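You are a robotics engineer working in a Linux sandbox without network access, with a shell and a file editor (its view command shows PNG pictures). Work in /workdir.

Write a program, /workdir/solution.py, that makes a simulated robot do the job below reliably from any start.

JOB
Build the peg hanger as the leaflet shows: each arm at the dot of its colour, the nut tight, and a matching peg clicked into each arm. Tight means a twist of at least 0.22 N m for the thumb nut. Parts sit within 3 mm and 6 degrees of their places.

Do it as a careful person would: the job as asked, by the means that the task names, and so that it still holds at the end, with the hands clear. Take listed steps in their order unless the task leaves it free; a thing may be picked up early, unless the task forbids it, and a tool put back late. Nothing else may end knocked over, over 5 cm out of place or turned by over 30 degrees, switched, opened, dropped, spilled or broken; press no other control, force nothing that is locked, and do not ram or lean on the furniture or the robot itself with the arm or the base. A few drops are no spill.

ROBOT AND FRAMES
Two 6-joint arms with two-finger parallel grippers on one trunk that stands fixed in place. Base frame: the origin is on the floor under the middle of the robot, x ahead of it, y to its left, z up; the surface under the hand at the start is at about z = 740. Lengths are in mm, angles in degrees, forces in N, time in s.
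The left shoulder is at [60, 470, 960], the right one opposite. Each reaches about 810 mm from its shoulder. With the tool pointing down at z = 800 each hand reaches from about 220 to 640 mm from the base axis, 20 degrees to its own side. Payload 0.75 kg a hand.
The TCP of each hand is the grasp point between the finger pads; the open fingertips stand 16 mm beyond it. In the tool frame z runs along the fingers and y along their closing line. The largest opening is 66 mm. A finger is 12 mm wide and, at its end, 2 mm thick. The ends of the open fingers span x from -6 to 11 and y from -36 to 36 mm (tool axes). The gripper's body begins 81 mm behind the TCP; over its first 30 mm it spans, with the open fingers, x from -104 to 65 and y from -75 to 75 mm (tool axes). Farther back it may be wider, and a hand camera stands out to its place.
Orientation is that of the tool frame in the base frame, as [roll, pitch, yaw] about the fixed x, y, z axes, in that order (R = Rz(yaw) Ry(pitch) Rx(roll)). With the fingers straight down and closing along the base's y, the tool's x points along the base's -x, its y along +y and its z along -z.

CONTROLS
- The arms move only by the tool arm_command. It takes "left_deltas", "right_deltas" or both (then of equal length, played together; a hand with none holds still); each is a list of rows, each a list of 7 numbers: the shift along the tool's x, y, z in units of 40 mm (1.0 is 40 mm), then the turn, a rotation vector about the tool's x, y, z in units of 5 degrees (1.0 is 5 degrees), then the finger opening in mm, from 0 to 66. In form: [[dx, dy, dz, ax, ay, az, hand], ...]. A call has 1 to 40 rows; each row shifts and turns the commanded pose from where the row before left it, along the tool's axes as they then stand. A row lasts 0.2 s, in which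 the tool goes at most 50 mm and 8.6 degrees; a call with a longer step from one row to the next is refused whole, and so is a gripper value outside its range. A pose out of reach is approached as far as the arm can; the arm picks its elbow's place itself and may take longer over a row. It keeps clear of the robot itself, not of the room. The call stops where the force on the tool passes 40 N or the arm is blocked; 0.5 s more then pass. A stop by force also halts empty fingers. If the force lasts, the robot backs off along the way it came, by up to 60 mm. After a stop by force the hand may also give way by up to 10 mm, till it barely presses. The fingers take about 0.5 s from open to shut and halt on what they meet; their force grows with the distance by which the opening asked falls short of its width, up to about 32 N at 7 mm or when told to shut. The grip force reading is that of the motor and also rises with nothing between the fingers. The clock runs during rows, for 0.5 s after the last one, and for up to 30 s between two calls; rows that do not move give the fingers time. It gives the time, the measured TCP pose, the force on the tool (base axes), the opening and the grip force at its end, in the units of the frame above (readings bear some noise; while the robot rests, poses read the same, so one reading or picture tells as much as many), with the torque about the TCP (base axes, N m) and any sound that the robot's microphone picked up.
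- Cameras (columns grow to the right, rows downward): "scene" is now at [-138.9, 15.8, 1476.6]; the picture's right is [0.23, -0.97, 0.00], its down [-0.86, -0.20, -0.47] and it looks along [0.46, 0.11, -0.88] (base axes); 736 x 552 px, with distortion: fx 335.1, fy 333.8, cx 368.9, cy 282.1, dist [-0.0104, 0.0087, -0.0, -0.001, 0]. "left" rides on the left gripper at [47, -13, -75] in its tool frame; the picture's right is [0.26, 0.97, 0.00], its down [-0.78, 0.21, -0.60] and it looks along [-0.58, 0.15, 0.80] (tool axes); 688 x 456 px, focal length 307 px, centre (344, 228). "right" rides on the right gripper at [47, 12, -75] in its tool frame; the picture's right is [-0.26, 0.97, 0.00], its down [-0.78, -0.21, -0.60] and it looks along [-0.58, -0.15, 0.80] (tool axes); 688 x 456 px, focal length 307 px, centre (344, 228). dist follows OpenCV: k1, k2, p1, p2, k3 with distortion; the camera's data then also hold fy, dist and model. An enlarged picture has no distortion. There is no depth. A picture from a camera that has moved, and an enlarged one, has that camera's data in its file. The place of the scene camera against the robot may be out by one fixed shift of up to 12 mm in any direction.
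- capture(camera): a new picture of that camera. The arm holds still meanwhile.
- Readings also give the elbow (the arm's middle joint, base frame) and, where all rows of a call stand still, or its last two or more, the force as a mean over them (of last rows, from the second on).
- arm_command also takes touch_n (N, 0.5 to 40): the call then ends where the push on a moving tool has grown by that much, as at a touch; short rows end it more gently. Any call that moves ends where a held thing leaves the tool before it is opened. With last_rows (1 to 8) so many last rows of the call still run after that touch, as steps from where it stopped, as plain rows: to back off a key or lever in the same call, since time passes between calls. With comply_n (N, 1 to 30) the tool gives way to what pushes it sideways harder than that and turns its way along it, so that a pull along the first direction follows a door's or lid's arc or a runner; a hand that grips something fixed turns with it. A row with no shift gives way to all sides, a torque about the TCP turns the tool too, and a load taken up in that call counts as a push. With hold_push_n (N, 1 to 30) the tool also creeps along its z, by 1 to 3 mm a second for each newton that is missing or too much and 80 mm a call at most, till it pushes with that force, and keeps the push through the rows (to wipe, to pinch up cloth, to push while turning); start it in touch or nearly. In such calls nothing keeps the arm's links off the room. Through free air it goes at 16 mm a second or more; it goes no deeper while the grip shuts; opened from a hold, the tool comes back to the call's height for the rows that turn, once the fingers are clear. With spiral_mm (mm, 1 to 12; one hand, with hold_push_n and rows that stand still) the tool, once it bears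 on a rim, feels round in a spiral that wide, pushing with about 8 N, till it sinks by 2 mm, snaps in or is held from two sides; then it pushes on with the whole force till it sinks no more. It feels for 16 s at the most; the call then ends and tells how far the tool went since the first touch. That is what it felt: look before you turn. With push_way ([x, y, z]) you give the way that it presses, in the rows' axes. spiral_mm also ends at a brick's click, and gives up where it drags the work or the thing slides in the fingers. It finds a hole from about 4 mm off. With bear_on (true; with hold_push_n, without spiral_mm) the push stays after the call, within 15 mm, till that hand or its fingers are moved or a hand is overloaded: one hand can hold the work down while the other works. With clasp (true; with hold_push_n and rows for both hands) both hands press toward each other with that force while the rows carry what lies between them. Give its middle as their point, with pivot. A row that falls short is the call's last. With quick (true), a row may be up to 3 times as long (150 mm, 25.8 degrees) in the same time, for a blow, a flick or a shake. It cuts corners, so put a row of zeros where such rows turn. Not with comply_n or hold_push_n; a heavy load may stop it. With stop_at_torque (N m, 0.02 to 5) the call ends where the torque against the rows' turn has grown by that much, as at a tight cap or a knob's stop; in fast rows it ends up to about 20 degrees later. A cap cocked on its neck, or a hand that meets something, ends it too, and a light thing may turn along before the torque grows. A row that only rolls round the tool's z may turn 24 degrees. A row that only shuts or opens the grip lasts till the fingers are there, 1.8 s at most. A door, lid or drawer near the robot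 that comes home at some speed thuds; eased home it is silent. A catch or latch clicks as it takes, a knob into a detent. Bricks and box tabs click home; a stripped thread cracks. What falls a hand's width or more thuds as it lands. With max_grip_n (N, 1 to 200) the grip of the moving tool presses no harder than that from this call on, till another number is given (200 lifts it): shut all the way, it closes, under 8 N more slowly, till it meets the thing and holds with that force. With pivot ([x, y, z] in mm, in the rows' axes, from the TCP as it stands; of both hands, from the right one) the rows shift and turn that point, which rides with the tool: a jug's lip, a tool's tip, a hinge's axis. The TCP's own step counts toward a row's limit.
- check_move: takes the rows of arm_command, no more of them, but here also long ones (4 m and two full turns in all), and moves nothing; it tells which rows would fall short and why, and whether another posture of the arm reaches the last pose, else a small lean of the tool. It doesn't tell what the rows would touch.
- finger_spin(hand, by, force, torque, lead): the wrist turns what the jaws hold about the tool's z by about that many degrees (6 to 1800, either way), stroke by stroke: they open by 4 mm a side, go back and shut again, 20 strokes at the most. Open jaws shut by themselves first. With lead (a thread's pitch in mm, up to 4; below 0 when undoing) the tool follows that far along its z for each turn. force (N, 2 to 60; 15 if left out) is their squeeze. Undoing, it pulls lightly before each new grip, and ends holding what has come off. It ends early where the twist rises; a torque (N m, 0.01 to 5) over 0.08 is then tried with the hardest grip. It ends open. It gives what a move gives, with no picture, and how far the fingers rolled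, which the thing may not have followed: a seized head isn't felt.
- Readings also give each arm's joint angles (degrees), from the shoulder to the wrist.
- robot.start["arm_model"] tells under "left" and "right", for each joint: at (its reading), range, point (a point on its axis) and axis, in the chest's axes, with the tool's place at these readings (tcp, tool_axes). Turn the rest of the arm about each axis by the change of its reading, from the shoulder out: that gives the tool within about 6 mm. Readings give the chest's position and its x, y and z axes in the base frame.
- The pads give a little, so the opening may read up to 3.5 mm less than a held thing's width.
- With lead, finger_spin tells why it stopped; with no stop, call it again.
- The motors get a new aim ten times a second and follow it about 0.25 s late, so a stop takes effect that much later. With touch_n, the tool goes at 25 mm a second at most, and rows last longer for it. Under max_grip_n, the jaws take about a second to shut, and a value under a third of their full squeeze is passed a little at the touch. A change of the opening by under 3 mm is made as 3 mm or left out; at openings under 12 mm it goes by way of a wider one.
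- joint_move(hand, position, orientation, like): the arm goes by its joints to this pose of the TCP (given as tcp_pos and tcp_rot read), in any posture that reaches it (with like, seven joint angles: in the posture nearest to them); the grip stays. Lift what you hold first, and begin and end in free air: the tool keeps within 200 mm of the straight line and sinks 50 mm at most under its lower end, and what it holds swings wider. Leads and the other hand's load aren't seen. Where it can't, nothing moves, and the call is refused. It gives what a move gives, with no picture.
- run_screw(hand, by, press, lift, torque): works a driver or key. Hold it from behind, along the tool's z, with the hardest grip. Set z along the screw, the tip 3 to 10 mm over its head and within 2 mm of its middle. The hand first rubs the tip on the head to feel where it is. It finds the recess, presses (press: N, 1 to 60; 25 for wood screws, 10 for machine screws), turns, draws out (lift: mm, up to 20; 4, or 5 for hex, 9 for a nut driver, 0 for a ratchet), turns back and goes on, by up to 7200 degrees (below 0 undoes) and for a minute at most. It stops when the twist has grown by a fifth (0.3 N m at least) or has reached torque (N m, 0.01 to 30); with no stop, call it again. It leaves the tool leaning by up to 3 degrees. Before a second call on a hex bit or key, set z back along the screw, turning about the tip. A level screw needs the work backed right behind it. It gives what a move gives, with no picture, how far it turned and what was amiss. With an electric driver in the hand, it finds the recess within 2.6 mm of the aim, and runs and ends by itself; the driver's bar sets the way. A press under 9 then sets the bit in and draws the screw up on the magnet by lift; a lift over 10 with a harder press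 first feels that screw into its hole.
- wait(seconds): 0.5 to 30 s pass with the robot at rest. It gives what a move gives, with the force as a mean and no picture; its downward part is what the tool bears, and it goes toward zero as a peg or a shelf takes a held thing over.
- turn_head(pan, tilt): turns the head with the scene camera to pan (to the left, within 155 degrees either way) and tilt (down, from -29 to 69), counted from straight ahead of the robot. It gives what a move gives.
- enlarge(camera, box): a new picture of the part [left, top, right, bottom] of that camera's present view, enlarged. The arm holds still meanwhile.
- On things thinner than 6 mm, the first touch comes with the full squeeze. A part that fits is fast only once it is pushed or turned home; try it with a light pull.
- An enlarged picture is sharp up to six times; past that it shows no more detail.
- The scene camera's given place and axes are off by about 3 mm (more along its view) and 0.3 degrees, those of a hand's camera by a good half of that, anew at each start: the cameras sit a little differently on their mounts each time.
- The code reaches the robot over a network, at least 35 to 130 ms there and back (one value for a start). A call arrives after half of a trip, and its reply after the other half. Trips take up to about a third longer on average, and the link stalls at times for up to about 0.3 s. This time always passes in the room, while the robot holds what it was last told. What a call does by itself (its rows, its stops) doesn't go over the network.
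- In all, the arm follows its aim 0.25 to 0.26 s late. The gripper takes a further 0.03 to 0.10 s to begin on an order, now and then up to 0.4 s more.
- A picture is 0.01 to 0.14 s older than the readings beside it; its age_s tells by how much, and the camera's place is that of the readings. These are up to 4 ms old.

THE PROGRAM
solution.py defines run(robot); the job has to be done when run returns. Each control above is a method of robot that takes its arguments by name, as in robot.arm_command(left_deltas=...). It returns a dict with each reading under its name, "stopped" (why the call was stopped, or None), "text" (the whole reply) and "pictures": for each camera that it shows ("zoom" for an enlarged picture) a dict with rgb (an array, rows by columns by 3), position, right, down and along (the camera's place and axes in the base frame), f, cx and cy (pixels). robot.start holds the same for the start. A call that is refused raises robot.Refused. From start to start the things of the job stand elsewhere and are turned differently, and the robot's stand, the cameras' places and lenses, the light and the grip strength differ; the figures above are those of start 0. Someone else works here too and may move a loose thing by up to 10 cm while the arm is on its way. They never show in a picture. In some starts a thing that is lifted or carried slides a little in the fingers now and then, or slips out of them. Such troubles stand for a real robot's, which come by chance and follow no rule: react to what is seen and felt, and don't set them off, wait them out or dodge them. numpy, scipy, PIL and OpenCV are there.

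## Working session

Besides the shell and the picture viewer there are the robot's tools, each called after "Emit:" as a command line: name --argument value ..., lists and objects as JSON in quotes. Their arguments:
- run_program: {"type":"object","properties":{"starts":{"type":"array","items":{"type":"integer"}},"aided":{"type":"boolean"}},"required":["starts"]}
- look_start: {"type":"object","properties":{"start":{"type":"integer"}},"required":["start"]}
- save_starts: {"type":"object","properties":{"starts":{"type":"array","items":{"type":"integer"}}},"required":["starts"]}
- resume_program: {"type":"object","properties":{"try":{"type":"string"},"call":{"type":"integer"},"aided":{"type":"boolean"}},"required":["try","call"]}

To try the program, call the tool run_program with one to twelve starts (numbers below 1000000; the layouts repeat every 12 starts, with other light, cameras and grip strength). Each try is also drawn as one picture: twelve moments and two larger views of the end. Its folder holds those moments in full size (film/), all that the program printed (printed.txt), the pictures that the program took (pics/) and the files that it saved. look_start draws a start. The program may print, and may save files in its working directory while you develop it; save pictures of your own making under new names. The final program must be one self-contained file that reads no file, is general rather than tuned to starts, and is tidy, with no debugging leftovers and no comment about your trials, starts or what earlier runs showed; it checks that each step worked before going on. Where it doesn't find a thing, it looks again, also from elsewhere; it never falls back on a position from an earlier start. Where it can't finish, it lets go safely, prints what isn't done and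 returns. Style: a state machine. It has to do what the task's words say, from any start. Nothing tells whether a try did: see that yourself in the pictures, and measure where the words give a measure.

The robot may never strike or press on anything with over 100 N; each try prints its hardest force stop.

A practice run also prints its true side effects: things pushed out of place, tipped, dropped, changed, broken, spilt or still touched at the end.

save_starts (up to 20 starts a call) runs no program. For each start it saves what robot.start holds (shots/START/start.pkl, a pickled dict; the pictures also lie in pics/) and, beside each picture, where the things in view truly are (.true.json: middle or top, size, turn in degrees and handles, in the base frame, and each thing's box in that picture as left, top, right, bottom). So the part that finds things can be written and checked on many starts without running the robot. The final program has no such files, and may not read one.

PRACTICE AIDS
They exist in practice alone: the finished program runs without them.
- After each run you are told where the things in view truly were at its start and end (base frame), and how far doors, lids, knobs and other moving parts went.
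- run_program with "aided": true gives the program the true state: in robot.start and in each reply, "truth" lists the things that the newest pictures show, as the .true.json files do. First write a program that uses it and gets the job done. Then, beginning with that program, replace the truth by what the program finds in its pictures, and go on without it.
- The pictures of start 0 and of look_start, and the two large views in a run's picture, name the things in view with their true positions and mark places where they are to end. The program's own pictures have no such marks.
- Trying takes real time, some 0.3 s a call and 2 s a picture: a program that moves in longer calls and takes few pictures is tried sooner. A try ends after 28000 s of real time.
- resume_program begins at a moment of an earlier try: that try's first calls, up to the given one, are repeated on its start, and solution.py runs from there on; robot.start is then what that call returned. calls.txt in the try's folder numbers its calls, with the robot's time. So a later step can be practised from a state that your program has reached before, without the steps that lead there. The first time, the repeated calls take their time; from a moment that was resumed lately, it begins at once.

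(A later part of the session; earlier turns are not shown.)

```bash
cd /workdir; cat src/70_job.py
```

```text
# ---------------------------------------------------------------- the state machine

class Job:
    """Each state is a method that does one step, checks it and returns the next state.

    find_fixtures -> calibrate -> survey -> choose (-> search) -> take (-> set_down | hand_over) -> insert
    -> lower | screw -> tighten | click -> let_go -> check -> choose ... -> review -> finish.
    Any setback leads to recover, and from there to survey.
    """

    PATIENCE = 8
    TWIST = 0.55

    def __init__(self, robot):
        self.robot = robot
        self.hands = {side: Hand(robot, side) for side in ("left", "right")}
        self.eyes = Eyes(robot, self.hands)
        self.world = self.seat = self.part = self.attitude = self.rest = self.turner = None
        self.holds, self.leave, self.failed = [], [], []
        self.setbacks, self.searched, self.tight = 0, False, False

    def run(self, state):
        while state:
            try:
                state = state()
            except (Setback, self.robot.Refused) as setback:
                print("Setback:", setback)
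                self.setbacks += 1
                self.failed += [hold.key for hold in self.holds[:2]]
                state = self.recover if self.setbacks < self.PATIENCE and self.world else self.finish

    # ------------------------------------------------------------ looking round

    def find_fixtures(self):
        for hand in self.hands.values():
            hand.anchor(hand.parking)
        for pan, tilt in ((0, 48), (0, 44), (6, 52), (-6, 52)):
            self.robot.turn_head(pan=pan, tilt=tilt)
            whole = self.eyes.capture("scene")
            view = self.eyes.zoom("scene", find_stand(whole)[None], 50)
            found = find_hub(view)
            if found:
                hub, colours = found
                fit = fit_shape([(view, [])], hub_shape(colours), hub, (15, 15, 15, 3, 3, 5))
                hub = self.eyes.calibrate(view, fit, fit.frame)
                self.world = World(self.eyes, self.hands, hub, colours, find_leaflet(whole, hub, [(stand_shape(), hub)]))
                return self.calibrate
        return self.finish

    def calibrate(self):
        """Look at the hub with each hand's camera from several postures, to learn where the hands truly are."""
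        hub, room = self.world.hub, self.world.room()
        for hand in self.hands.values():
            for index, angles in enumerate([*self.viewpoints(hand), hand.parking]):
                hand.travel(room, angles, rest=2)
                view = self.eyes.zoom(hand.side, hub.frame[None, :3, 3], 72 if index == 0 else 43)
                start = slide_search(view, hub.shape, hub.frame, 50 if index == 0 else 22)[0]
                fit = fit_shape([(view, [])], hub.shape, start, (15, 15, 15, 4, 4, 4))
                if fit.good(0.75):
                    hub.frame = self.world.stand.frame = self.eyes.calibrate(view, fit, hub.frame)
        return self.survey

    def viewpoints(self, hand):
        """Postures from which a hand's camera sees the hub, with the wrist turned in different ways."""
        middle = self.world.hub.frame[:3, 3]
        sight = self.eyes.seat(hand.side)[:3, 3], unit([-0.33, -0.08 * hand.links.sign, 0.94])
        for swing, least_tilt, spin, distance in ((0, 28, 0, 300), (28, 42, 0, 180), (15, 40, 60, 190),
                                                  (-15, 40, -60, 190), (-28, 42, 0, 170)):
            for tilt in range(least_tilt, least_tilt + 25, 3):
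                axes = tool_axes(bearing(middle - hand.links.shoulder) + swing, tilt) @ rot_z(spin)
                place = middle - axes @ (sight[0] + distance * sight[1])
                angles = hand.links.solve(pose(axes, np.maximum(place, (0, -1000, HUB_TOP + 65))))
                if hand.links.room(angles) > 2:
                    yield angles
                    break

    def survey(self):
        self.world.survey(1)
        self.world.survey(-1)
        return self.choose

    def search(self):
        """Look over the table again, from elsewhere, with the hands' cameras."""
        self.searched = True
        for hand in self.hands.values():
            for swing, reach in ((-10, 300), (22, 520), (42, 520), (55, 260)):
                azimuth = swing * hand.links.sign
                place = hand.links.shoulder + rot_z(azimuth) @ (reach, 0, 45)
                hand.travel(self.world.room(), hand.solve(pose(tool_axes(azimuth, 10), place)), rest=2)
                self.world.discover(self.eyes.capture(hand.side))
            hand.travel(self.world.room(), hand.parking)
        return self.survey

    def choose(self):
        """Pick a seat of the leaflet's present step, a part for it and the way to bring it there."""
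        world = self.world
        empty = [seat for seat in world.seats if not seat.done]
        if world.nut.done and not self.tight:
            return self.screw
        if not empty:
            return self.finish
        for self.seat in [seat for seat in empty if seat.step == empty[0].step]:
            parts = [self.seat.part] if self.seat.part else filter(self.seat.takes, world.loose)
            plans = [(*Planner(self.hands, world.room(part), part, self.failed).plan(*self.seat.goals()), part)
                     for part in parts]
            _, holds, self.part = min(plans, key=lambda plan: plan[0], default=(0, None, None))
            if holds:
                self.holds = holds
                return self.take
        print(f"No {self.seat.name} is in sight and within reach.")
        return self.finish if self.searched else self.search

    # ------------------------------------------------------------ taking and regripping

    def standoff(self, hold):
        """A pose near a hold from which the hand's camera sees the part."""
        room, hand = self.world.room(), hold.hand
        for back, up in ((28, 22), (14, 32), (0, 45), (24, 45), (10, 60), (0, 80)):
            tool = backed(hold.tool, back, up)
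            clearance = room.clearance(apply(tool, hand.gripper.cloud(hand.opening)), 2)
            if clearance > -3 and hand.links.room(hand.links.solve(tool)) > -2:
                break
        return tool

    def take(self):
        hold, part = self.holds[0], self.part
        hand = hold.hand
        hand.opening = min(hold.opening + 8, WIDEST)
        standoff = self.standoff(hold)
        hand.travel(self.world.room(), hand.solve(raised(standoff, 15)), arrive=standoff)
        self.world.look_closely(hand, part)
        tool = hold.tool_at(part.frame)
        above = raised(tool, max(24, part.corners[:, 2].max() - tool[2, 3] + 20))
        hand.opening = hold.opening
        hand.follow(hand.line(hand.frame, above) + hand.line(above, raised(tool, 10), 8))
        hand.nudge(raised(tool, 4), PINCH)
        hand.steer(tool, PINCH, 1.0, 0.8)
        self.grasp(hand, hold.grip)
        if self.seat.part is part:
            self.seat.part = None
            self.world.loose.append(part)
        if self.seat.plugged(part):
            self.holds = [hold, hold]
            return self.click
        return self.onward(self.way_out(hand))

    def grasp(self, hand, grip):
        """Shut the fingers on the part, which they centre and square between them."""
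        part = self.part
        hand.set_fingers(0)
        if not -4.5 < hand.width - grip.width < 2:
            raise Setback(f"the {hand.side} hand missed the {part.name}")
        for other in self.hands.values():
            other.load = None
        hold = inverse(hand.frame) @ part.frame
        axes = turn_onto(hold[:3, :3] @ grip.frame[:3, 1], (0, 1, 0)) @ hold[:3, :3]
        hand.load, hand.sounds = part, ""
        hand.hold = pose(axes, apply(hold, grip.point) * (1, 0, 1) - axes @ grip.point)
        part.frame = hand.frame @ hand.hold

    def way_out(self, hand):
        """Tool poses that lift a load, drawing it out from under the stand's rim first if need be."""
        outward = (hand.load.corners - self.world.stand.frame[:3, 3]) * [1, 1, 0]
        nearest = outward[np.linalg.norm(outward, axis=1).argmin()]
        under = hand.load.middle[2] < TABLE + 25 and norm(nearest) < STAND_RADIUS + 16
        shift = unit(nearest) * (STAND_RADIUS + 18 - norm(nearest)) * under
        steps = [(0, 5), (0, 12), (0, 26), (1, 26), (1, 45), (1, 80)][:6 if isinstance(hand.load, Peg) else 5]
        return hand.reachable([shifted(hand.frame, shift * share + height * UP) for share, height in steps])

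    def onward(self, leave):
        """The state that brings the held part to the next hold, leaving by some tool poses."""
        self.leave = leave
        if self.holds[1].frame[2, 3] < HUB_TOP + STAND_FLOOR:
            return self.set_down
        return self.insert if len(self.holds) == 2 else self.hand_over

    def carry(self, hand, frame):
        """Bring the load to a pose, from above."""
        tool = frame @ inverse(hand.hold)
        hand.travel(self.world.room(), hand.solve(raised(tool, 20)), self.leave, tool)

    def release(self, hand, opening):
        hand.set_fingers(opening)
        hand.load = None

    def withdraw(self, hand):
        """Draw an empty hand clear and park it: back from a part in the air, else upward."""
        room = self.world.room()
        if hand.frame[2, 3] > HUB_TOP + 100:
            frames = [backed(hand.frame, back) for back in (8, 20, 50)]
        else:
            frames = [raised(hand.frame, height) for height in (6, 15, 45, 70)]
            if room.clearance(apply(frames[2], hand.gripper.cloud(hand.opening)), 2) > 0:
                frames.pop()
        hand.travel(room, hand.parking, hand.reachable(frames), rest=0)
        hand.anchor(hand.parking)

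    def lay(self, hold):
        hand, part = hold.hand, hold.hand.load
        tool = hold.frame @ inverse(hand.hold)
        if self.world.room().hand_clearance(hand.gripper, tool, hand.width)[0] < -6:
            raise Setback(f"the {hand.side} hand has no room to lay the {part.name} down")
        self.carry(hand, raised(hold.frame, 22))
        hand.follow(hand.line(hand.frame, raised(tool, 5), 8))
        hand.nudge(raised(tool, -2), PINCH, touching=True)
        self.release(hand, hold.grip.opening)
        part.frame = part.laid(hold.frame[:3, :3], 0, part.middle, TABLE)

    def set_down(self):
        """Lay the part on the table, to take it again with another grip."""
        hand = self.holds[1].hand
        self.lay(self.holds[1])
        self.holds = self.holds[2:]
        if self.holds and self.holds[0].hand is hand:
            hand.follow(hand.line(hand.frame, raised(hand.frame, 45)))
        else:
            self.withdraw(hand)
        return self.take if self.holds else self.survey

    def hand_over(self):
        """Pass the part to the other hand in the air."""
        give, get = self.holds[1:3]
        giver, taker, part, room = give.hand, get.hand, self.part, self.world.room()
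        giver.travel(room, giver.solve(give.frame @ inverse(giver.hold)), self.leave, rest=2)
        taker.opening = get.opening
        tool = get.tool_at(part.frame)
        taker.travel(room, taker.solve(backed(tool, 60)), arrive=backed(tool, 35))
        self.world.look_closely(taker, part)
        giver.hold, tool = inverse(giver.frame) @ part.frame, get.tool_at(part.frame)
        taker.follow(taker.line(taker.frame, backed(tool, 18)) + taker.line(backed(tool, 18), backed(tool, 3), 6))
        taker.steer(tool, PINCH, 0.8, 0.8)
        self.grasp(taker, get.grip)
        self.release(giver, give.opening)
        self.withdraw(giver)
        self.holds = self.holds[2:]
        return self.onward([])

    # ------------------------------------------------------------ putting parts in

    def at_height(self, height):
        """The tool pose that holds the part in line with its seat, this high above its place."""
        hold = self.holds[1]
        frame = self.seat.frame @ pose(self.attitude, height * UP)
        return frame @ inverse(hold.hand.hold)

    def insert(self):
        """Line the part up over its seat by sight and lower it in; where it lands on the rim, feel for the hole."""
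        hold, seat, part, room = self.holds[1], self.seat, self.part, self.world.room()
        hand, goal = hold.hand, inverse(seat.frame) @ hold.frame
        self.attitude, self.rest = goal[:3, :3], goal[2, 3]
        self.carry(hand, seat.frame @ pose(self.attitude, (seat.entry + 16) * UP))
        for _ in range(4):
            self.world.locate(hand, seat)
            if room.hand_clearance(hand.gripper, self.at_height(self.rest), hand.width)[0] < -6:
                raise Setback(f"the {part.name} sits too askew in the {hand.side} hand")
            hand.follow(hand.line(hand.frame, self.at_height(seat.entry + 8), 6))
            hand.nudge(self.at_height(seat.entry + 5), hand.tip)
            self.world.locate(hand, seat)
            hand.steer(self.at_height(seat.entry + 2), hand.tip, 0.6, 1.0, 3)
            for depth in (5, 7):
                if not seat.bites(part):
                    hand.nudge(self.at_height(seat.entry - depth), hand.tip, touching=True)
            if seat.kind is Peg:
                hand.press(self.at_height(0), hand.tip, 3)
            if not seat.bites(part):
                hand.feel(2)
            if seat.plugged(part):
                return self.click
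            if seat.bites(part):
                self.world.locate(hand, seat)
            if seat.bites(part) and seat.offset(part) < 2.5:
                return self.click if seat.kind is Peg else self.lower
            hand.follow(hand.line(hand.frame, raised(hand.frame, seat.entry + 14 - seat.gap(part)), 6))
        raise Setback(f"the {part.name} does not go in")

    def lower(self):
        hand = self.holds[1].hand
        for _ in range(5):
            gap = self.seat.gap(self.part)
            if gap > self.rest + 1.5:
                hand.nudge(self.at_height(max(gap - 10, self.rest - 2)), hand.tip, touching=True)
        return self.let_go

    def plumb(self, hand):
        """The tool pose in which the held peg stands upright with its tip where it is."""
        frame, tip = self.part.frame, self.part.tip
        axes = turn_onto(frame[:3, 2], UP) @ frame[:3, :3]
        return pose(axes, apply(frame, tip) - axes @ tip) @ inverse(hand.hold)

    def square(self, hand):
        """Look at a plugged peg and set it upright under a light push, until it is."""
        for _ in range(3):
            hand.press(self.plumb(hand), hand.tip, 5)
            self.world.locate(hand, self.seat)
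            if lean_of(self.part.frame) < 2.5:
                break

    def click(self):
        """Push a peg straight down, harder and harder, until it clicks; it may swing in the fingers meanwhile."""
        hand, seat, part = self.holds[1].hand, self.seat, self.part
        if hand.adrift:
            hand.anchor(hand.angles)
        for _ in range(3):
            goal = self.plumb(hand)
            for force in (7, 11, 15, 19, 23, 26, 29):
                if "snap" not in hand.sounds and seat.gap(part) > -3.5 and norm(hand.miss(goal, hand.tip)[:2]) < 6:
                    hand.press(goal, hand.tip, force)
            self.square(hand)
            if "snap" in hand.sounds or seat.gap(part) < 0.6:
                break
        hand.press(hand.frame, hand.tip, 0)
        return self.let_go

    def let_go(self):
        hold = self.holds[1]
        self.release(hold.hand, hold.opening)
        self.world.loose.remove(self.part)
        self.seat.part = self.part
        self.withdraw(hold.hand)
        return self.check

    def check(self):
        if self.seat.kind is Peg:
            self.world.realign()
        if not self.verify(self.seat):
            raise Setback(f"the {self.seat.name} is not home")
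        self.holds, self.failed, self.setbacks, self.searched = [], [], 0, False
        return self.choose

    def verify(self, seat):
        """Whether a seat's part is home. One that is not there at all is struck off."""
        if not self.world.inspect(seat):
            seat.part = None
        seat.done = seat.part is not None and seat.holds(seat.part)
        return seat.done

    # ------------------------------------------------------------ turning the nut

    def swing(self, hand, tilt, count):
        """The tool poses of a stroke that turns the nut clockwise by one lobe."""
        seat = self.world.nut
        middle = seat.frame[:3, 3] + max(seat.gap(seat.part), 0) * UP
        azimuths = bearing(middle - hand.links.shoulder) + np.linspace(22.5, -22.5, count)
        grip = Grip((1, 0, 10), tool_axes(0, tilt), 0, 0)
        return np.array([upright(azimuth, middle) @ grip.frame for azimuth in azimuths])

    def screw(self):
        """Run the nut down with a grip so light that it slips before the thread can suffer."""
        seat = self.world.nut

        def effort(way):
            return strain(way[0].links, way[0].links.solve(self.swing(*way, 5))).max() + abs(way[1] - 38) / 30

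        hand, tilt = self.turner = min(itertools.product(self.hands.values(), range(26, 55, 4)), key=effort)
        hand.opening, tool = 54, self.swing(hand, tilt, 2)[-1]
        hand.travel(self.world.room(), hand.solve(raised(tool, 30)), arrive=tool)
        for stroke in range(int(8 * seat.gap(seat.part) / Nut.PITCH)):
            if stroke % 12 == 11:
                hand.set_fingers(54)
                hand.anchor(hand.angles)
            hand.stroke([hand.solve(tool) for tool in self.swing(hand, tilt, 4)], 54, 32.5)
            seat.part.frame = raised(seat.part.frame, -Nut.PITCH / 8)
            if hand.moment[2] > 0.3:
                break
        return self.tighten

    def tighten(self):
        """Turn on with the full grip, in small steps, until the wrist feels twice the twist that is asked."""
        (hand, tilt), seat = self.turner, self.world.nut
        tools, twisted = self.swing(hand, tilt, 8), False
        for _ in range(12):
            hand.set_fingers(54)
            hand.follow([hand.solve(tool) for tool in tools[-2::-1]], 1)
            hand.nudge(tools[0], PINCH)
            hand.set_fingers(0)
            if hand.width < 30:
                raise Setback(f"the {hand.side} hand missed the nut")
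            for aim in hand.aims_along([hand.solve(tool) for tool in tools[1:]]):
                if not twisted:
                    hand.move([aim])
                    twisted = hand.moment[2] > self.TWIST
            if twisted:
                break
        hand.set_fingers(54)
        self.withdraw(hand)
        self.world.realign()
        self.tight = self.verify(seat) and twisted and seat.gap(seat.part) < 2.5
        if not self.tight:
            raise Setback("the nut is not tight")
        return self.choose

    # ------------------------------------------------------------ getting out of trouble

    def put_aside(self, hand):
        """Lay a load on a free part of the table or, with no way there, on whatever is under it."""
        room = self.world.room()
        try:
            self.leave = self.way_out(hand)
            self.lay(Planner(self.hands, room, hand.load).aside(hand))
        except Setback:
            height = room.clearance(apply(hand.frame, hand.cloud), 0)
            for frame in hand.reachable([raised(hand.frame, -height)] * bool(height > 3)):
                hand.send(hand.aims_along(hand.line(hand.frame, frame)))
            self.release(hand, min(hand.width + 12, WIDEST))

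    def clear_hands(self):
        """Open the empty hands, put down what is still held, and park both."""
        for hand in sorted(self.hands.values(), key=lambda hand: hand.gripping):
            if hand.gripping and self.seat.plugged(hand.load):
                self.let_go()
            elif hand.gripping:
                self.put_aside(hand)
            elif hand.opening == 0:
                if hand.load in self.world.loose:
                    self.world.loose.remove(hand.load)
                self.release(hand, min(hand.width + 12, WIDEST))
            if np.abs(hand.angles - hand.parking).max() > 5:
                self.withdraw(hand)

    def recover(self):
        self.clear_hands()
        self.holds = []
        for seat in self.world.seats:
            if seat.part and not seat.done:
                self.verify(seat)
        return self.survey

    def finish(self):
        if self.world is None:
            print("Not done: the hub was not found, so nothing was built.")
            return None
        try:
            self.clear_hands()
        except (Setback, self.robot.Refused) as setback:
            print("Could not clear the hands:", setback)
        missing = [f"{seat.name} (step {seat.step})" for seat in self.world.seats if not seat.done]
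        missing += ["tightening the nut (step 5)"] * (not self.tight)
        print("Not done: " + ", ".join(missing) if missing else "The peg hanger is built.")
        return None


def run(robot):
    job = Job(robot)
    job.run(job.find_fixtures)
```

```bash
cd /workdir; cat src/00_head.py src/15_gripper.py src/20_parts.py src/25_room.py
```

```text
"""Build the peg hanger with two soft arms, guided by model-based vision."""
import copy
import itertools

import cv2
import numpy as np
from scipy.optimize import least_squares
from scipy.spatial import ConvexHull
from scipy.spatial.transform import Rotation


# ---------------------------------------------------------------- rigid motions (mm, degrees)

def sin(angle):
    return np.sin(np.radians(angle))


def cos(angle):
    return np.cos(np.radians(angle))


def wrap(angle):
    return (angle + 180) % 360 - 180


def bearing(v):
    return np.degrees(np.arctan2(v[1], v[0]))


def norm(v):
    return float(np.linalg.norm(v))


def unit(v):
    return np.asarray(v, float) / np.maximum(np.linalg.norm(v, axis=-1, keepdims=True), 1e-9)


def angle_between(a, b):
    return np.degrees(np.arccos(np.clip(unit(a) @ unit(b), -1, 1)))


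def rot(vector):
    return cv2.Rodrigues(np.radians(np.asarray(vector, float)))[0]


def unrot(matrix):
    return np.degrees(Rotation.from_matrix(matrix).as_rotvec())


def rot_x(angle):
    return rot([angle, 0, 0])


def rot_y(angle):
    return rot([0, angle, 0])


def rot_z(angle):
    return rot([0, 0, angle])


def pose(rotation=None, position=(0, 0, 0)):
    frame = np.eye(4)
    if rotation is not None:
        frame[:3, :3] = rotation
    frame[:3, 3] = position
    return frame


def inverse(frame):
    return pose(frame[:3, :3].T, -frame[:3, :3].T @ frame[:3, 3])


def apply(frame, points):
    return np.asarray(points, float) @ frame[:3, :3].T + frame[:3, 3]


def apply_all(frames, points):
    return points @ np.swapaxes(frames[:, :3, :3], 1, 2) + frames[:, None, :3, 3]


def shifted(frame, shift):
    return pose(frame[:3, :3], frame[:3, 3] + shift)


def raised(frame, height):
    return shifted(frame, (0, 0, height))


def twist(frame):
    """Shift and rotation vector of a small motion."""
    return np.r_[frame[:3, 3], unrot(frame[:3, :3])]


def untwist(vector):
    return pose(rot(vector[3:]), vector[:3])


def heading(frame):
    return bearing(frame[:3, 0])


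def lean_of(frame):
    return angle_between(frame[:3, 2], UP)


def upright(yaw, position):
    return pose(rot_z(yaw), position)


def turn_onto(a, b):
    """The smallest rotation that takes direction a to direction b."""
    return rot(unit(np.cross(a, b)) * angle_between(a, b))


def about(frame, sigmas):
    """The covariance of a part's pose whose six errors are independent in a frame given in the part's axes."""
    axes = frame[:3, :3]
    carry = np.block([[axes, np.radians(np.cross(frame[:3, 3], axes.T).T)], [np.zeros((3, 3)), axes]])
    return carry @ np.diag(np.square(sigmas)) @ carry.T


UP = np.array([0.0, 0.0, 1.0])



# ---------------------------------------------------------------- the gripper, in the tool frame

PINCH = np.array([3.5, 0.0, 15.0])
WIDEST = 66.0


def tool_axes(azimuth, tilt):
    """Fingers leaning from straight down toward an azimuth, closing level, with the camera underneath."""
    return rot_z(azimuth) @ rot_y(180 - tilt)


def finger_shape(sign):
    sections = [(16.3, -1.5, 8.5, 0, 2), (-8, -11.5, 13.8, 2.7, 13.2), (-30, -20.5, 18.5, 5.2, 23.3),
                (-47, -28, 28.5, 7.1, 27.5), (-72, -19.5, 19.5, 8.2, 28.3)]
    corners = [[(x, sign * y, z) for x in sides[:2] for y in sides[2:]] for z, *sides in sections]
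    return Shape([Solid(np.vstack(corners[first:last])) for first, last in ((0, 2), (1, 3), (2, 5))], "dark")


class Gripper:
    """The bodies of one hand, and points on them for collision checks; the first `tips` are on the fingertips."""

    FINGERS = {sign: finger_shape(sign) for sign in (1, -1)}

    def __init__(self, side):
        camera = 12.5 if side == "right" else -12.5
        camera = box((42, 64), (camera - 11, camera + 11), (-93, -70))
        bulk = [box((-20, 20), (-76, 76), (-99, -72)), box((-40, 45), (-23, 23), (-135, -85)),
                box((-36, 36), (-36, 36), (-235, -135)), box((-119, -40), (-24, 24), (-140, -93))]
        self.palm = Shape([camera] + bulk, "dark")
        solids = self.FINGERS[1].solids
        tip, rest = np.vstack([solids[0].corners, skin(solids[:1], 3.5)]), skin(solids[1:], 9)
        groups = [(tip, 1), (tip * [1, -1, 1], -1), (rest, 1), (rest * [1, -1, 1], -1),
                  (np.vstack([skin([camera], 9), skin(bulk, 19)]), 0)]
        self.points = np.vstack([points for points, _ in groups])
        self.travel = np.vstack([np.tile([0, sign / 2, 0], (len(points), 1)) for points, sign in groups])
        self.tips = 2 * len(tip)

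    def cloud(self, opening):
        return self.points + opening * self.travel

    def fingers(self, tool, opening):
        return [(shape, tool @ pose(None, (0, sign * opening / 2, 0))) for sign, shape in self.FINGERS.items()]

    def bodies(self, tool, opening):
        return self.fingers(tool, opening) + [(self.palm, tool)]


class Grip:
    """A way to hold a part: `frame` is the tool's pose in the part's frame. Only `precise` ones serve to fit it.

    `swivel` is how far the fingers can turn a lying part into line as they shut.
    """

    def __init__(self, point, axes, width, cost, play=12.0, precise=True, swivel=0):
        self.frame = pose(axes, np.asarray(point, float) - axes @ PINCH)
        self.point, self.width, self.cost, self.precise = np.asarray(point, float), width, cost, precise
        self.opening, self.swivel = min(width + play, WIDEST), swivel

    def widened(self, yaw, roll):
        return min(self.opening + 0.5 * abs(yaw) + 0.1 * abs(roll), WIDEST)

    def askew(self, yaw, roll):
        """The tool turned about the part's z and x; the part lines itself up as the fingers shut."""
        if not yaw and not roll:
            return self.frame
        axes = rot_z(yaw) @ rot_x(roll)
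        lift = max(self.widened(yaw, roll) / 2 * sin(abs(roll)) + 6.3 - self.point[2], 0)
        return pose(axes, self.point - axes @ self.point + lift * UP) @ self.frame


# ---------------------------------------------------------------- the parts, each in its own frame

TABLE, RACK_TOP = 740.0, 760.0
COLOURS = ("green", "red", "blue", "yellow")

# The hub's origin is the middle of its top face; slot k points 45 k degrees from its x.
HUB_TOP = 833.0
DOT_CIRCLE, DOT_RADIUS = 16.8, 4.65
STUD_TOP = 28.0
SLOT = np.array([24.45, 0.0, -14.0])
STAND_RADIUS, STAND_FLOOR, STAND_RIM = 127.0, -18.0, -14.0


def hub_shape(colours):
    core = Solid(apply(upright(22.5, (0, 0, 0)), np.vstack([circle(25.9, z, count=8) for z in (SLOT[2], -0.3)])))
    stud = lathe([(5.0, 0), (5.0, STUD_TOP)], count=12)
    dots = [Mark(circle(DOT_RADIUS, 0, DOT_CIRCLE * np.array([cos(45 * k), sin(45 * k)]), 16), colour)
            for k, colour in enumerate(colours)]
    return Shape([core, stud], None, dots)


def stand_shape():
    """The stand with the hub's blocks, in the hub's frame."""
    half = np.array([(31.2, 5.55), (43.3, 5.55), (43.3, 17.9), (31.2, 12.9)])
    outline = np.vstack([half, (half * [1, -1]) @ rot_z(45)[:2, :2].T])
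    block = np.vstack([np.column_stack([outline, np.full(len(outline), z)]) for z in (STAND_FLOOR, -0.5)])
    sector = np.array([(radius * cos(a), radius * sin(a), z) for radius in (103.5, STAND_RADIUS)
                       for a in (0, 7.5, 15, 22.5) for z in (-33, STAND_RIM)])
    return Shape([lathe([(STAND_RADIUS - 1, -33), (STAND_RADIUS - 1, STAND_FLOOR)], count=32)]
                 + [Solid(block @ rot_z(45 * k).T, 99) for k in range(8)]
                 + [Solid(sector @ rot_z(22.5 * k).T, 99) for k in range(16)])


class Thing:
    """A shape at a pose."""

    def __init__(self, shape, frame):
        self.shape, self.frame = shape, frame

    @property
    def middle(self):
        return apply(self.frame, self.shape.middle)

    @property
    def corners(self):
        return apply(self.frame, self.shape.corners)

    @property
    def item(self):
        return self.shape, self.frame

    def loosely(self, frame, sigmas):
        """The covariance of a pose with these errors along and about the base axes, at the thing's middle."""
        return about(pose(frame[:3, :3].T, self.shape.middle), sigmas)


class Part(Thing):
    """A loose part. `rests` are the ways it can lie, the first being the right way up; `tip` goes in first."""

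    shapes, marks, airs = {}, [], [np.eye(3)]

    def __init__(self, colour, frame=None):
        key = (type(self), colour)
        if key not in self.shapes:
            self.shapes[key] = Shape(self.solids, colour, self.marks)
        super().__init__(self.shapes[key], frame)
        self.colour, self.name = colour, f"{colour} {type(self).__name__.lower()}"

    def corners_low(self, frame):
        return apply(frame, self.shape.corners)[:, 2].min()

    def laid(self, rest, yaw, place, height):
        """The pose in which it lies on a level surface with its middle over a place."""
        axes = rot_z(yaw) @ rest
        middle = axes @ self.shape.middle
        return pose(axes, (place[0] - middle[0], place[1] - middle[1], height - (self.shape.corners @ axes[2]).min()))


class Arm(Part):
    """Origin: the bottom of the head's back; x runs to the socket."""

    SOCKET = np.array([91.55, 0.0, 18.6])
    HEIGHT = 14.0
    solids = [box((0, 6.3), (-8.5, 8.5), (0, HEIGHT), 0.9), box((1, 86), (-4.96, 4.96), (0, HEIGHT), 0.9),
              lathe([(8.75, 0), (9.45, 0.7), (9.45, 17.9), (8.75, 18.6)], SOCKET[:2])]
    rests = [np.eye(3), rot_x(90), rot_x(-90), rot_y(-2.9) @ rot_x(180)]
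    airs = [rot_x(roll) for roll in (45, -45, 90, -90)]
    points = skin(solids, 5)
    tip = np.array([4.0, 0.0, 0.0])
    grips = ([Grip((x, 0, 7.2), tool_axes(flip, tilt), 10.0, cost + 0.8 * (tilt < 0), swivel=52)
              for x, cost in ((53, 0), (38, 0.5), (66, 1.2), (22, 2)) for tilt in range(-30, 71, 10) for flip in (0, 180)]
             + [Grip((3.25, 0, 12.6), tool_axes(0, tilt), 17.0, 1.5, play=9, swivel=14)
                for tilt in (*range(24, 50, 4), *range(50, 68, 2))]
             + [Grip((91.55, 0, 11), tool_axes(azimuth, tilt), 18.9, 2.5, precise=False)
                for azimuth in range(0, 360, 15) for tilt in (15, 35, 48, 58) if abs(sin(azimuth)) < 0.8]
             + [Grip((x, 0, 7), rot_x(roll) @ tool_axes(flip, tilt), width, 1, precise=False)
                for roll, width in ((90, HEIGHT), (-90, HEIGHT), (180, 10.0))
                for x in (28, 66) for flip in (0, 180) for tilt in range(-30, 61, 15)])


class Peg(Part):
    """Origin: under the collar; x runs across the jaws."""

    PIN = 9.0
    solids = [Solid([(sx * (half - bx), sy * (6.05 - by), z - (bz if z == 60 else 0))
                     for half, z in ((7.62, 4), (7.07, 46.8), (3.12, 60)) for sx in (1, -1) for sy in (1, -1)
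                     for bx, by, bz in ((0.4, 0, 0.4), (0, 0.4, 0.4), (0.4, 0.4, 0))]),
              lathe([(8, 0), (8, 3.2), (7.2, 4)], count=20),
              lathe([(2.3, -PIN), (3.2, 1 - PIN), (3.2, 0.5)], count=12)]
    rests = [np.eye(3), rot_y(-2.5) @ rot_z(-90) @ rot_x(-90), rot_y(91.5)]
    points = skin(solids, 5)
    tip = np.array([0.0, 0.0, -PIN])
    grips = [Grip(rot_z(azimuth + flip) @ (0.8, 0, z), tool_axes(azimuth + flip, tilt), width, cost)
             for azimuth, z, width, cost in ((0, 50, 12.1, 0.6), (0, 32, 12.1, 0), (0, 20, 12.1, 0.2),
                                             (90, 41, 14.4, 0.2), (90, 20, 15.0, 0))
             for flip in (0, 180) for tilt in (10, 20, 30, 38, 46, 54, 62, 69, 76, 83, 90)]


class Disc(Part):
    """Origin: the middle of its underside."""

    HEIGHT = 9.0
    solids = [lathe([(29.1, 0), (29.5, 0.4), (29.5, HEIGHT - 0.4), (29.1, HEIGHT)], count=48)]
    rests = [np.eye(3)]
    points = skin(solids, 6)
    tip = np.zeros(3)
    grips = [Grip((0, 0, 3.2 + 5 * sin(tilt)), tool_axes(azimuth, tilt), 59.0, tilt / 40)
             for azimuth in range(0, 360, 15) for tilt in range(0, 56, 8)]


class Nut(Part):
    """Origin: the middle of its underside; a lobe lies on its x. It drops over the stud to `THREAD` above its place."""

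    HEIGHT, THREAD, PITCH = 18.0, 9.4, 1.5
    solids = ([lathe([(12, 0), (12, 5)]), lathe([(16.15, 4.4), (16.15, 17.8)], count=16)]
              + [lathe([(5.7, 4.6), (5.7, 17.8)], (12.3 * cos(a), 12.3 * sin(a)), 16) for a in range(0, 360, 45)])
    rests = [np.eye(3)]
    points = skin(solids, 6)
    tip = np.zeros(3)
    grips = [Grip(rot_z(azimuth) @ (2, 0, 9), tool_axes(azimuth, tilt), 35.5, abs(tilt - 38) / 20)
             for azimuth in np.arange(22.5, 360, 45) for tilt in (15, 30, 38, 45, 52)]


# ---------------------------------------------------------------- obstacles

class Room:
    """Height maps, in millimetre cells, of some (shape, pose) pairs on the table, each grown by a margin."""

    CORNER, SIZE = np.array([100.0, -800.0]), np.array([1000, 1600])
    MARGINS = (1, 4, 14)

    def __init__(self, items):
        bodies = sorted((apply(frame, solid.corners) for shape, frame in items for solid in shape.solids),
                        key=lambda corners: corners[:, 2].max())
        self.maps = [np.full(self.SIZE, TABLE + margin, np.float32) for margin in self.MARGINS]
        for corners in bodies:
            outline = cv2.convexHull(((corners[:, :2] - self.CORNER)[:, ::-1] * 16).round().astype(np.int32))
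            for heights, margin in zip(self.maps, self.MARGINS):
                top = float(corners[:, 2].max() + margin)
                cv2.fillConvexPoly(heights, outline, top, shift=4)
                cv2.polylines(heights, [outline], True, top, 2 * margin - 1, shift=4)

    def height(self, points, level=0):
        cells = np.clip((points[..., :2] - self.CORNER + 0.5).astype(int), 0, self.SIZE - 1)
        return self.maps[level][cells[..., 0], cells[..., 1]]

    def clearance(self, points, level):
        """The least height of each set of points above the map of that level."""
        return (points[..., 2] - self.height(points, level)).min(-1)

    def hand_clearance(self, gripper, tools, opening):
        """The same for a gripper at work: its fingertips may come closer to things than the rest of it."""
        points = apply_all(np.reshape(tools, (-1, 4, 4)), gripper.cloud(opening))
        return np.minimum(self.clearance(points[:, :gripper.tips], 0), self.clearance(points[:, gripper.tips:], 1))
```

```bash
cd /workdir; cat src/50_planning.py src/60_world.py
```

```text
# ---------------------------------------------------------------- choosing hands and grips

class Hold:
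    """A hand at a part that has some pose, with one of the part's grips, which it may come at with a `skew`."""

    def __init__(self, hand, grip, frame, cost, skew=(0, 0)):
        self.hand, self.grip, self.frame, self.cost, self.skew = hand, grip, frame, cost, skew
        self.key, self.free, self.opening = (hand.side, id(grip)), None, grip.widened(*skew)

    def tool_at(self, frame):
        return frame @ self.grip.askew(*self.skew)

    @property
    def tool(self):
        return self.tool_at(self.frame)


def strain(links, angles):
    """How badly a posture suits fine work: stretched, near a joint limit or twisted."""
    room = links.room(angles)
    stretch = np.maximum(60 + Links.STRAIGHT - angles[..., 2], 0) / 17
    cost = (stretch ** 2 + (np.maximum(28 - angles[..., 4], 0) / 12) ** 2 + (np.maximum(9 - room, 0) / 6) ** 2
            + np.abs(angles[..., 3]) / 120 + np.abs(angles[..., 5]) / 150)
    return np.where(room > 1.5, cost, np.inf)


class Planner:
    """Finds the way of one part to a goal: in one hand, by way of the table, or from hand to hand."""

    SPOTS = [(x, y) for x in (305, 360, 420) for y in range(-240, 241, 60)]
    MEETING = (370, 0, 960)
    SKEWS = [(yaw, roll) for yaw in (0, 14, -14, 27, -27, 40, -40, 52, -52) for roll in (0, 8, -8, 16, -16, 24, -24)][1:]

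    def __init__(self, hands, room, part, failed=()):
        self.hands, self.room, self.part, self.failed = hands, room, part, failed

    def holds(self, frames, costs=0.0, among=None, skew=(0, 0)):
        """The holds within reach at some poses of the part, cheapest first; `among` limits hands and grips."""
        frames, found = np.array(frames), []
        for hand in self.hands.values():
            grips = self.part.grips if among is None else [hold.grip for hold in among.values() if hold.hand is hand]
            if grips and len(frames):
                tools = frames[:, None] @ np.array([grip.askew(*skew) for grip in grips])
                cost = strain(hand.links, hand.links.solve(tools)) + np.reshape(costs, (-1, 1))
                cost += [2 * self.failed.count((hand.side, id(grip))) for grip in grips]
                found += [Hold(hand, grips[g], frames[f], cost[f, g], skew) for f, g in np.argwhere(cost < 20)]
        return sorted(found, key=lambda hold: hold.cost)

    def skewed_holds(self):
        """Holds for an arm that no hand can come at squarely."""
        found = [hold for yaw, roll in self.SKEWS
                 for hold in self.holds([self.part.frame], 1 + abs(yaw) / 16 + (roll / 10) ** 2, skew=(yaw, roll))
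                 if abs(yaw) <= hold.grip.swivel]
        return sorted(found, key=lambda hold: hold.cost)

    def free(self, hold):
        """Whether the hand fits there, open and shut, and can lift from there."""
        if hold.free is None:
            hand, tool = hold.hand, hold.tool
            hold.free = (all(self.room.hand_clearance(hand.gripper, tool, opening)[0] >= 0
                             for opening in (hold.opening, hold.grip.width))
                         and hand.links.room(hand.links.solve(raised(tool, 45))) > -2)
            if hold.free and any(hold.skew):
                cloud = apply(inverse(hold.frame) @ tool, hand.gripper.cloud(hold.opening))
                swept = apply_all(np.array([hold.frame, tool @ inverse(hold.grip.frame)]), self.part.points)
                before, after = (self.room.height(swept) > TABLE + 5).sum(1)
                hold.free = self.part.shape.distance(cloud).min() > 2.5 and after <= before
        return hold.free

    def best_of_each(self, holds):
        """For each hand and grip, the cheapest hold that is free."""
        best = {}
        for hold in holds:
            if hold.key not in best and self.free(hold):
                best[hold.key] = hold
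        return best

    def linked(self, frames, ends):
        """For each pose of the part, the (cost, hold there, end) that lead on to one of the ends, cheapest first."""
        links = {frame.tobytes(): [] for frame in frames}
        for hold in self.holds(frames, among=ends):
            end = ends[hold.key]
            links[hold.frame.tobytes()].append((hold.cost + hold.grip.cost + end.cost, hold, end))
        return [sorted(links[frame.tobytes()], key=lambda link: link[0]) for frame in frames]

    def direct(self, takes, puts):
        for key in takes.keys() & puts.keys():
            yield takes[key].cost + takes[key].grip.cost + puts[key].cost, [takes[key], puts[key]]

    def table_poses(self, rests):
        part = self.part
        frames = [part.laid(rest, yaw, spot, TABLE) for rest in rests for spot in self.SPOTS for yaw in range(0, 360, 20)]
        points = apply_all(np.array(frames), part.points[::5])
        return [frame for frame, height in zip(frames, self.room.height(points, 2).max(1)) if height < TABLE + 15]

    def by_table(self, takes, puts):
        frames = self.table_poses(self.part.rests[:1])
        pairs = [(downs, ups) for downs, ups in zip(self.linked(frames, takes), self.linked(frames, puts)) if downs and ups]
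        for downs, ups in sorted(pairs, key=lambda pair: pair[0][0][0] + pair[1][0][0])[:25]:
            down, up = (next((link for link in links if self.free(link[1])), None) for links in (downs, ups))
            if down and up:
                yield down[0] + up[0] + 4, [down[2], down[1], up[1], up[2]]

    def apart(self, giver, taker):
        """Whether two hands can hold the part together, the one coming and the other leaving."""
        for back_giver, back_taker in ((0, 0), (0, 15), (0, 40), (15, 0), (40, 0)):
            cloud = apply(backed(taker.grip.frame, back_taker), taker.hand.gripper.cloud(taker.grip.opening))
            for opening in (giver.grip.width, giver.grip.opening):
                bodies = giver.hand.gripper.bodies(backed(giver.grip.frame, back_giver), opening)
                for (shape, frame), margin in zip(bodies, (7, 7, 22)):
                    if shape.distance(apply(inverse(frame), cloud)).min() < margin:
                        return False
        return True

    def by_hand(self, takes, puts):
        frames = [pose(rot_z(yaw) @ rest, self.MEETING) for yaw in range(0, 360, 15) for rest in self.part.airs]
        pairs = {}
        for gives, gets in zip(self.linked(frames, takes), self.linked(frames, puts)):
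            for give, get in itertools.product(gives, gets):
                key, cost = (give[1].key, get[1].key), give[0] + get[0] + 5
                if give[1].hand is not get[1].hand and cost < pairs.get(key, (np.inf,))[0]:
                    pairs[key] = cost, [give[2], give[1], get[1], get[2]]
        for cost, holds in sorted(pairs.values(), key=lambda pair: pair[0]):
            give, get = holds[1:3]
            facing = (give.tool[1, 2] - get.tool[1, 2]) * give.hand.links.sign > 0.6
            if facing and norm(give.grip.point - get.grip.point) > 15 and self.apart(give, get):
                yield cost, holds

    def by_relay(self, takes, puts):
        """Ways from one hand to the other and back."""
        relays = [Hold(hand, grip, None, 0) for hand in self.hands.values() for grip in self.part.grips]
        for cost, holds in itertools.islice(self.by_hand({hold.key: hold for hold in relays}, puts), 12):
            for first_cost, first in itertools.islice(self.by_hand(takes, {holds[1].key: holds[0]}), 1):
                yield first_cost + cost, first[:3] + holds[1:]

    def aside(self, hand):
        """The hold in which a hand lays its load down on a free part of the table, however it grips it."""
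        hold = Hold(hand, Grip(apply(inverse(hand.hold), PINCH), hand.hold[:3, :3].T, hand.width + 1.3, 0), None, 0)
        for drop in (0, 8, 20, 40):
            for rest in self.part.rests:
                frames = [raised(frame, drop) for frame in self.table_poses([rest])]
                for best in self.best_of_each(self.holds(frames, among={hold.key: hold})).values():
                    return best
        raise Setback(f"there is no place to put the {self.part.name} down")

    def plan(self, goals, costs):
        """The cheapest (cost, holds): one to take and one to put, and two more between them for each change of grip."""
        takes = self.best_of_each(self.holds([self.part.frame]))
        puts = self.best_of_each(self.holds(goals, costs))
        puts = {key: hold for key, hold in puts.items() if hold.grip.precise}
        best = (np.inf, None)

        def better(plans):
            return min([best, *plans], key=lambda plan: plan[0])

        best = better(self.direct(takes, puts))
        if isinstance(self.part, Peg):
            if best[0] > 6:
                best = better(itertools.islice(self.by_hand(takes, puts), 1))
            if best[0] > 22:
                best = better(itertools.islice(self.by_relay(takes, puts), 2))
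        elif lean_of(self.part.frame) > 45:
            upright_again = self.best_of_each(self.holds(self.table_poses(self.part.rests[:1])))
            best = better(itertools.islice(self.by_hand(takes, upright_again), 1))
        elif best[0] > 6:
            best = better(self.by_table(takes, puts))
            if best[0] > 14 and isinstance(self.part, Arm):
                best = better(self.by_table(self.best_of_each(self.skewed_holds()), puts))
        return best


# ---------------------------------------------------------------- the places that the leaflet gives the parts

class Seat:
    """A place for one part on the hub or on a seated arm, filled in a step of the leaflet.

    `entry` is how far above its place the part starts to go in; `bite` further down it is surely in.
    """

    def __init__(self, step, kind, colour, base, local, entry, bite):
        self.step, self.kind, self.colour, self.name = step, kind, colour, kind(colour).name
        self.base, self.local, self.entry, self.bite = base, local, entry, bite
        self.part, self.done = None, False

    @property
    def host(self):
        return self.base.part if isinstance(self.base, Seat) else self.base

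    @property
    def frame(self):
        frame = (self.host or self.base).frame @ self.local
        return upright(heading(frame), frame[:3, 3])

    def takes(self, part):
        return isinstance(part, self.kind) and part.colour == self.colour

    def gap(self, part):
        """How far the part's tip is above its place."""
        return apply(part.frame, part.tip)[2] - apply(self.frame, part.tip)[2]

    def offset(self, part):
        """How far the part's tip is beside its place."""
        return norm((apply(part.frame, part.tip) - apply(self.frame, part.tip))[:2])

    def bites(self, part):
        return self.gap(part) < self.entry - self.bite

    def plugged(self, part):
        """Whether a peg's pin is in this socket. It sticks there: pulling the peg would lift the hanger."""
        return self.kind is Peg and self.bites(part) and self.offset(part) < 7

    def holds(self, part):
        highest = Nut.THREAD + 2.5 if self.kind is Nut else 1.6
        return -2 < self.gap(part) < highest and self.offset(part) < 2.5 and lean_of(part.frame) < 5

    def goals(self):
        """The poses in which the part may be let go, and what each costs."""
        if self.kind is Arm:
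            return [self.frame, raised(self.frame, 7.8), raised(self.frame, 7.8) @ pose(rot_y(-4))], [0, 1, 2]
        yaws = np.arange(0, {Peg: 360, Nut: 45, Disc: 15}[self.kind], 7.5)
        frames = [self.frame @ upright(yaw, Nut.THREAD * (self.kind is Nut) * UP) for yaw in yaws]
        return frames, [2.5 * (self.kind is Peg and yaw % 180 > 0) for yaw in yaws]


def seats_on(hub, colours):
    arms = [Seat(2 if colour in COLOURS[:2] else 3, Arm, colour, hub, upright(45 * k, rot_z(45 * k) @ SLOT), -SLOT[2], 3)
            for k, colour in enumerate(colours)]
    pegs = [Seat(arm.step + 4, Peg, arm.colour, arm, pose(None, Arm.SOCKET), Peg.PIN, 2) for arm in arms]
    disc = Seat(4, Disc, "dark", hub, np.eye(4), STUD_TOP, 3)
    nut = Seat(5, Nut, "teal", disc, pose(None, Disc.HEIGHT * UP), STUD_TOP - Disc.HEIGHT, 3)
    return sorted(arms + [disc, nut] + pegs, key=lambda seat: (seat.step, -seat.frame[0, 3]))


# ---------------------------------------------------------------- what is where

class World:
    """The fixtures, the seats and the loose parts, as the cameras last showed them."""

    PLATFORM = Thing(Shape([box((-200, 185), (-700, 700), (TABLE, 865))]), np.eye(4))
    PLAY = (1.5, 1.5, 0.05, 0.1, 0.1, 2)
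    SLIPS = [pose(rot_y(pivot), (x, 0, z)) for pivot in (0, 6, -6, 12, -12, 20, -20, 30, -30, 42, -42)
             for x in (0, 4, -4, 9, -9) for z in (0, 4, -4, 9, -9)]

    def __init__(self, eyes, hands, hub, colours, leaflet):
        self.eyes, self.hands = eyes, hands
        self.hub, self.stand = Thing(hub_shape(colours), hub), Thing(stand_shape(), hub)
        self.leaflet, self.rack = leaflet and Thing(*leaflet), None
        self.seats, self.loose = seats_on(self.hub, colours), []

    @property
    def parts(self):
        return self.loose + [seat.part for seat in self.seats if seat.part]

    @property
    def nut(self):
        return next(seat for seat in self.seats if seat.kind is Nut)

    def items(self, *without):
        things = [self.PLATFORM, self.hub, self.stand, self.leaflet, self.rack] + self.parts
        return [thing.item for thing in things if thing and thing not in without]

    def room(self, *without):
        return Room(self.items(*without, *(hand.load for hand in self.hands.values())))

    def hand_bodies(self, view):
        return [item for side, hand in self.hands.items() for item in hand.bodies[:2 if side == view.camera else None]]

    def blockers(self, view, *without):
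        """Everything that may hide a part from a camera."""
        return self.items(self.leaflet, *without) + self.hand_bodies(view)

    def ground(self, point):
        return HUB_TOP + STAND_FLOOR if norm((point - self.stand.frame[:3, 3])[:2]) < STAND_RADIUS else TABLE

    def refit(self, view, thing, sigmas, start=None, reaches=(3.0, 1.5, 0.8, 0.5)):
        """Fit a thing near a pose that is off by about these sigmas."""
        start = thing.frame if start is None else start
        return fit_shape([(view, self.blockers(view, thing))], thing.shape, start, thing.loosely(start, sigmas), reaches)

    def survey(self, sign):
        """Look over the left (1) or right (-1) half of the table for loose parts."""
        corners = [(x, sign * y, TABLE) for x, far in ((230, 540), (840, 580)) for y in (-50, far)]
        view = self.eyes.zoom("scene", np.array(corners), 0)
        for part in list(self.loose):
            if view.inside(view.pixels(part.corners)).all():
                start = part.frame
                fit = self.refit(view, part, (4, 4, 4, 0.5, 0.5, 2), reaches=(4.0, 2.0))
                if not fit.good(0.4, 15) or norm(level_with(view, part, fit.frame, start)[:3, 3] - start[:3, 3]) > 7:
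                    self.loose.remove(part)
        self.discover(view)

    def discover(self, view):
        """Add the parts that a picture shows and that are not yet known."""
        known = [(Shape([lathe([(46, STAND_FLOOR), (46, 0)])]), self.hub.frame)] + self.items(self.stand, self.rack)
        found = find_parts(view, self.ground, self.blockers(view), known)
        self.loose += found
        self.line_up([part for part in found if isinstance(part, Peg) and lean_of(part.frame) < 10])

    def line_up(self, pegs):
        """Pegs stand with their jaws along the rack, whose place and direction follow from theirs."""
        if self.rack is None and len(pegs) > 4:
            places = np.array([peg.frame[:3, 3] for peg in pegs])
            yaw = min(range(180), key=lambda yaw: np.ptp(places @ rot_z(yaw)[:, 1]))
            local = places @ rot_z(yaw)
            (left, near, _), (right, far, _) = local.min(0) - 25, local.max(0) + 25
            self.rack = Thing(Shape([box((left, right), (near, far), (TABLE, RACK_TOP - 2))]), upright(yaw, (0, 0, 0)))
        for peg in pegs:
            peg.frame = upright(heading((self.rack or peg).frame), [*peg.frame[:2, 3], RACK_TOP])

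    def look_closely(self, hand, part):
        """Measure a part that a hand is about to take with that hand's camera."""
        view = self.eyes.zoom(hand.side, part.corners, 14)
        start = slide_search(view, part.shape, part.frame, 14, self.blockers(view, part))[0]
        if part.corners_low(part.frame) < RACK_TOP:
            sigmas = (6, 6, 1 if isinstance(part, Peg) else 2.5, 0.6, 0.6, 6)
            fit = self.refit(view, part, sigmas, level_with(view, part, start, part.frame))
        else:
            fit = self.refit(view, part, (3, 3, 3, 4, 4, 4), start)
        if not fit.good(0.55):
            raise Setback(f"the {part.name} is not where it was")
        part.frame = fit.frame

    def realign(self):
        """Measure the seated arms again: they have play in their slots, and so has the hub in the stand."""
        view = self.eyes.zoom("scene", self.stand.corners, 0)
        for seat in self.seats:
            if seat.kind is Peg:
                arm = seat.host
                starts = [self.hub.frame @ pose(rot_z(yaw)) @ inverse(self.hub.frame) @ arm.frame for yaw in (0, 3, -3, 6, -6)]
                fit = max((self.refit(view, arm, self.PLAY, start) for start in starts), key=lambda fit: fit.share)
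                arm.frame = fit.frame if fit.good(0.55) else arm.frame
                if seat.done:
                    seat.part.frame = upright(heading(seat.part.frame), seat.frame[:3, 3])

    def watch(self, seat, part, cameras):
        """Pictures of a part at its seat, with the seat's host measured anew and each camera lined up on it."""
        host, sights = seat.host, []
        for camera in cameras:
            view = self.eyes.zoom(camera, np.vstack([part.corners, host.corners]), 10)
            if camera == "scene":
                fit = self.refit(view, host, self.PLAY)
                host.frame = fit.frame if fit.good(0.55) else host.frame
            else:
                start = slide_search(view, host.shape, host.frame, 6, self.blockers(view, host))[0]
                fit = self.refit(view, host, (2, 2, 2, 0.2, 0.2, 0.3), start)
                if fit.good(0.5):
                    anchor = apply(inverse(host.frame), seat.frame[:3, 3])
                    view.frame = shifted(view.frame, seat.frame[:3, 3] - apply(fit.frame, anchor))
                elif self.hands[camera].load:
                    continue
                else:
                    view.doubt = 1.2
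            sights.append((view, self.blockers(view, part)))
        return sights

    def locate(self, hand, seat):
        """Measure a load over its seat from the head and from the other hand; it may have slid or swung in the grip."""
        part, pinch = hand.load, hand.frame @ pose(None, PINCH)
        if not hand.gripping:
            raise Setback(f"the {part.name} has fallen")
        sights = self.watch(seat, part, [camera for camera in Eyes.CAMERAS if camera != hand.side or seat.kind is Peg])

        def refine(start):
            return fit_shape(sights, part.shape, start, about(inverse(start) @ pinch, (2, 1, 2, 1.2, 4, 1.2)))

        fit = refine(part.frame)
        if not fit.good(0.62) and not seat.plugged(part):
            evidence = Evidence(sights, part.shape)
            starts = sorted((pinch @ slip @ inverse(pinch) @ part.frame for slip in self.SLIPS), key=evidence)
            slipped = max(map(refine, starts[-3:]), key=lambda fit: fit.share * evidence(fit.frame))
            if slipped.share * evidence(slipped.frame) > 1.15 * fit.share * evidence(fit.frame):
                fit = slipped
        if not fit.good(0.36):
            raise Setback(f"the {part.name} has slipped in the {hand.side} hand")
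        hand.hold, part.frame = inverse(hand.frame) @ fit.frame, fit.frame

    def inspect(self, seat):
        """Measure the part in a seat with all cameras. Returns whether it is there at all."""
        part, fits = seat.part, []
        sights = self.watch(seat, part, Eyes.CAMERAS)
        home = seat.frame if seat.kind is Arm else upright(heading(part.frame), seat.frame[:3, 3])
        starts = [home, part.frame, raised(home, 5), raised(home, seat.entry)]
        if seat.kind is Nut:
            starts = [start @ pose(rot_z(yaw)) for start in (part.frame, *starts[2:], home) for yaw in (0, 15, 30)]
        for start in starts:
            fits.append(fit_shape(sights, part.shape, start, part.loosely(start, (1.5, 1.5, 4, 3, 3, 4))))
            if fits[-1].good(0.65):
                break
        fit = max(fits, key=lambda fit: fit.share)
        part.frame = fit.frame
        return fit.good(0.45)
```

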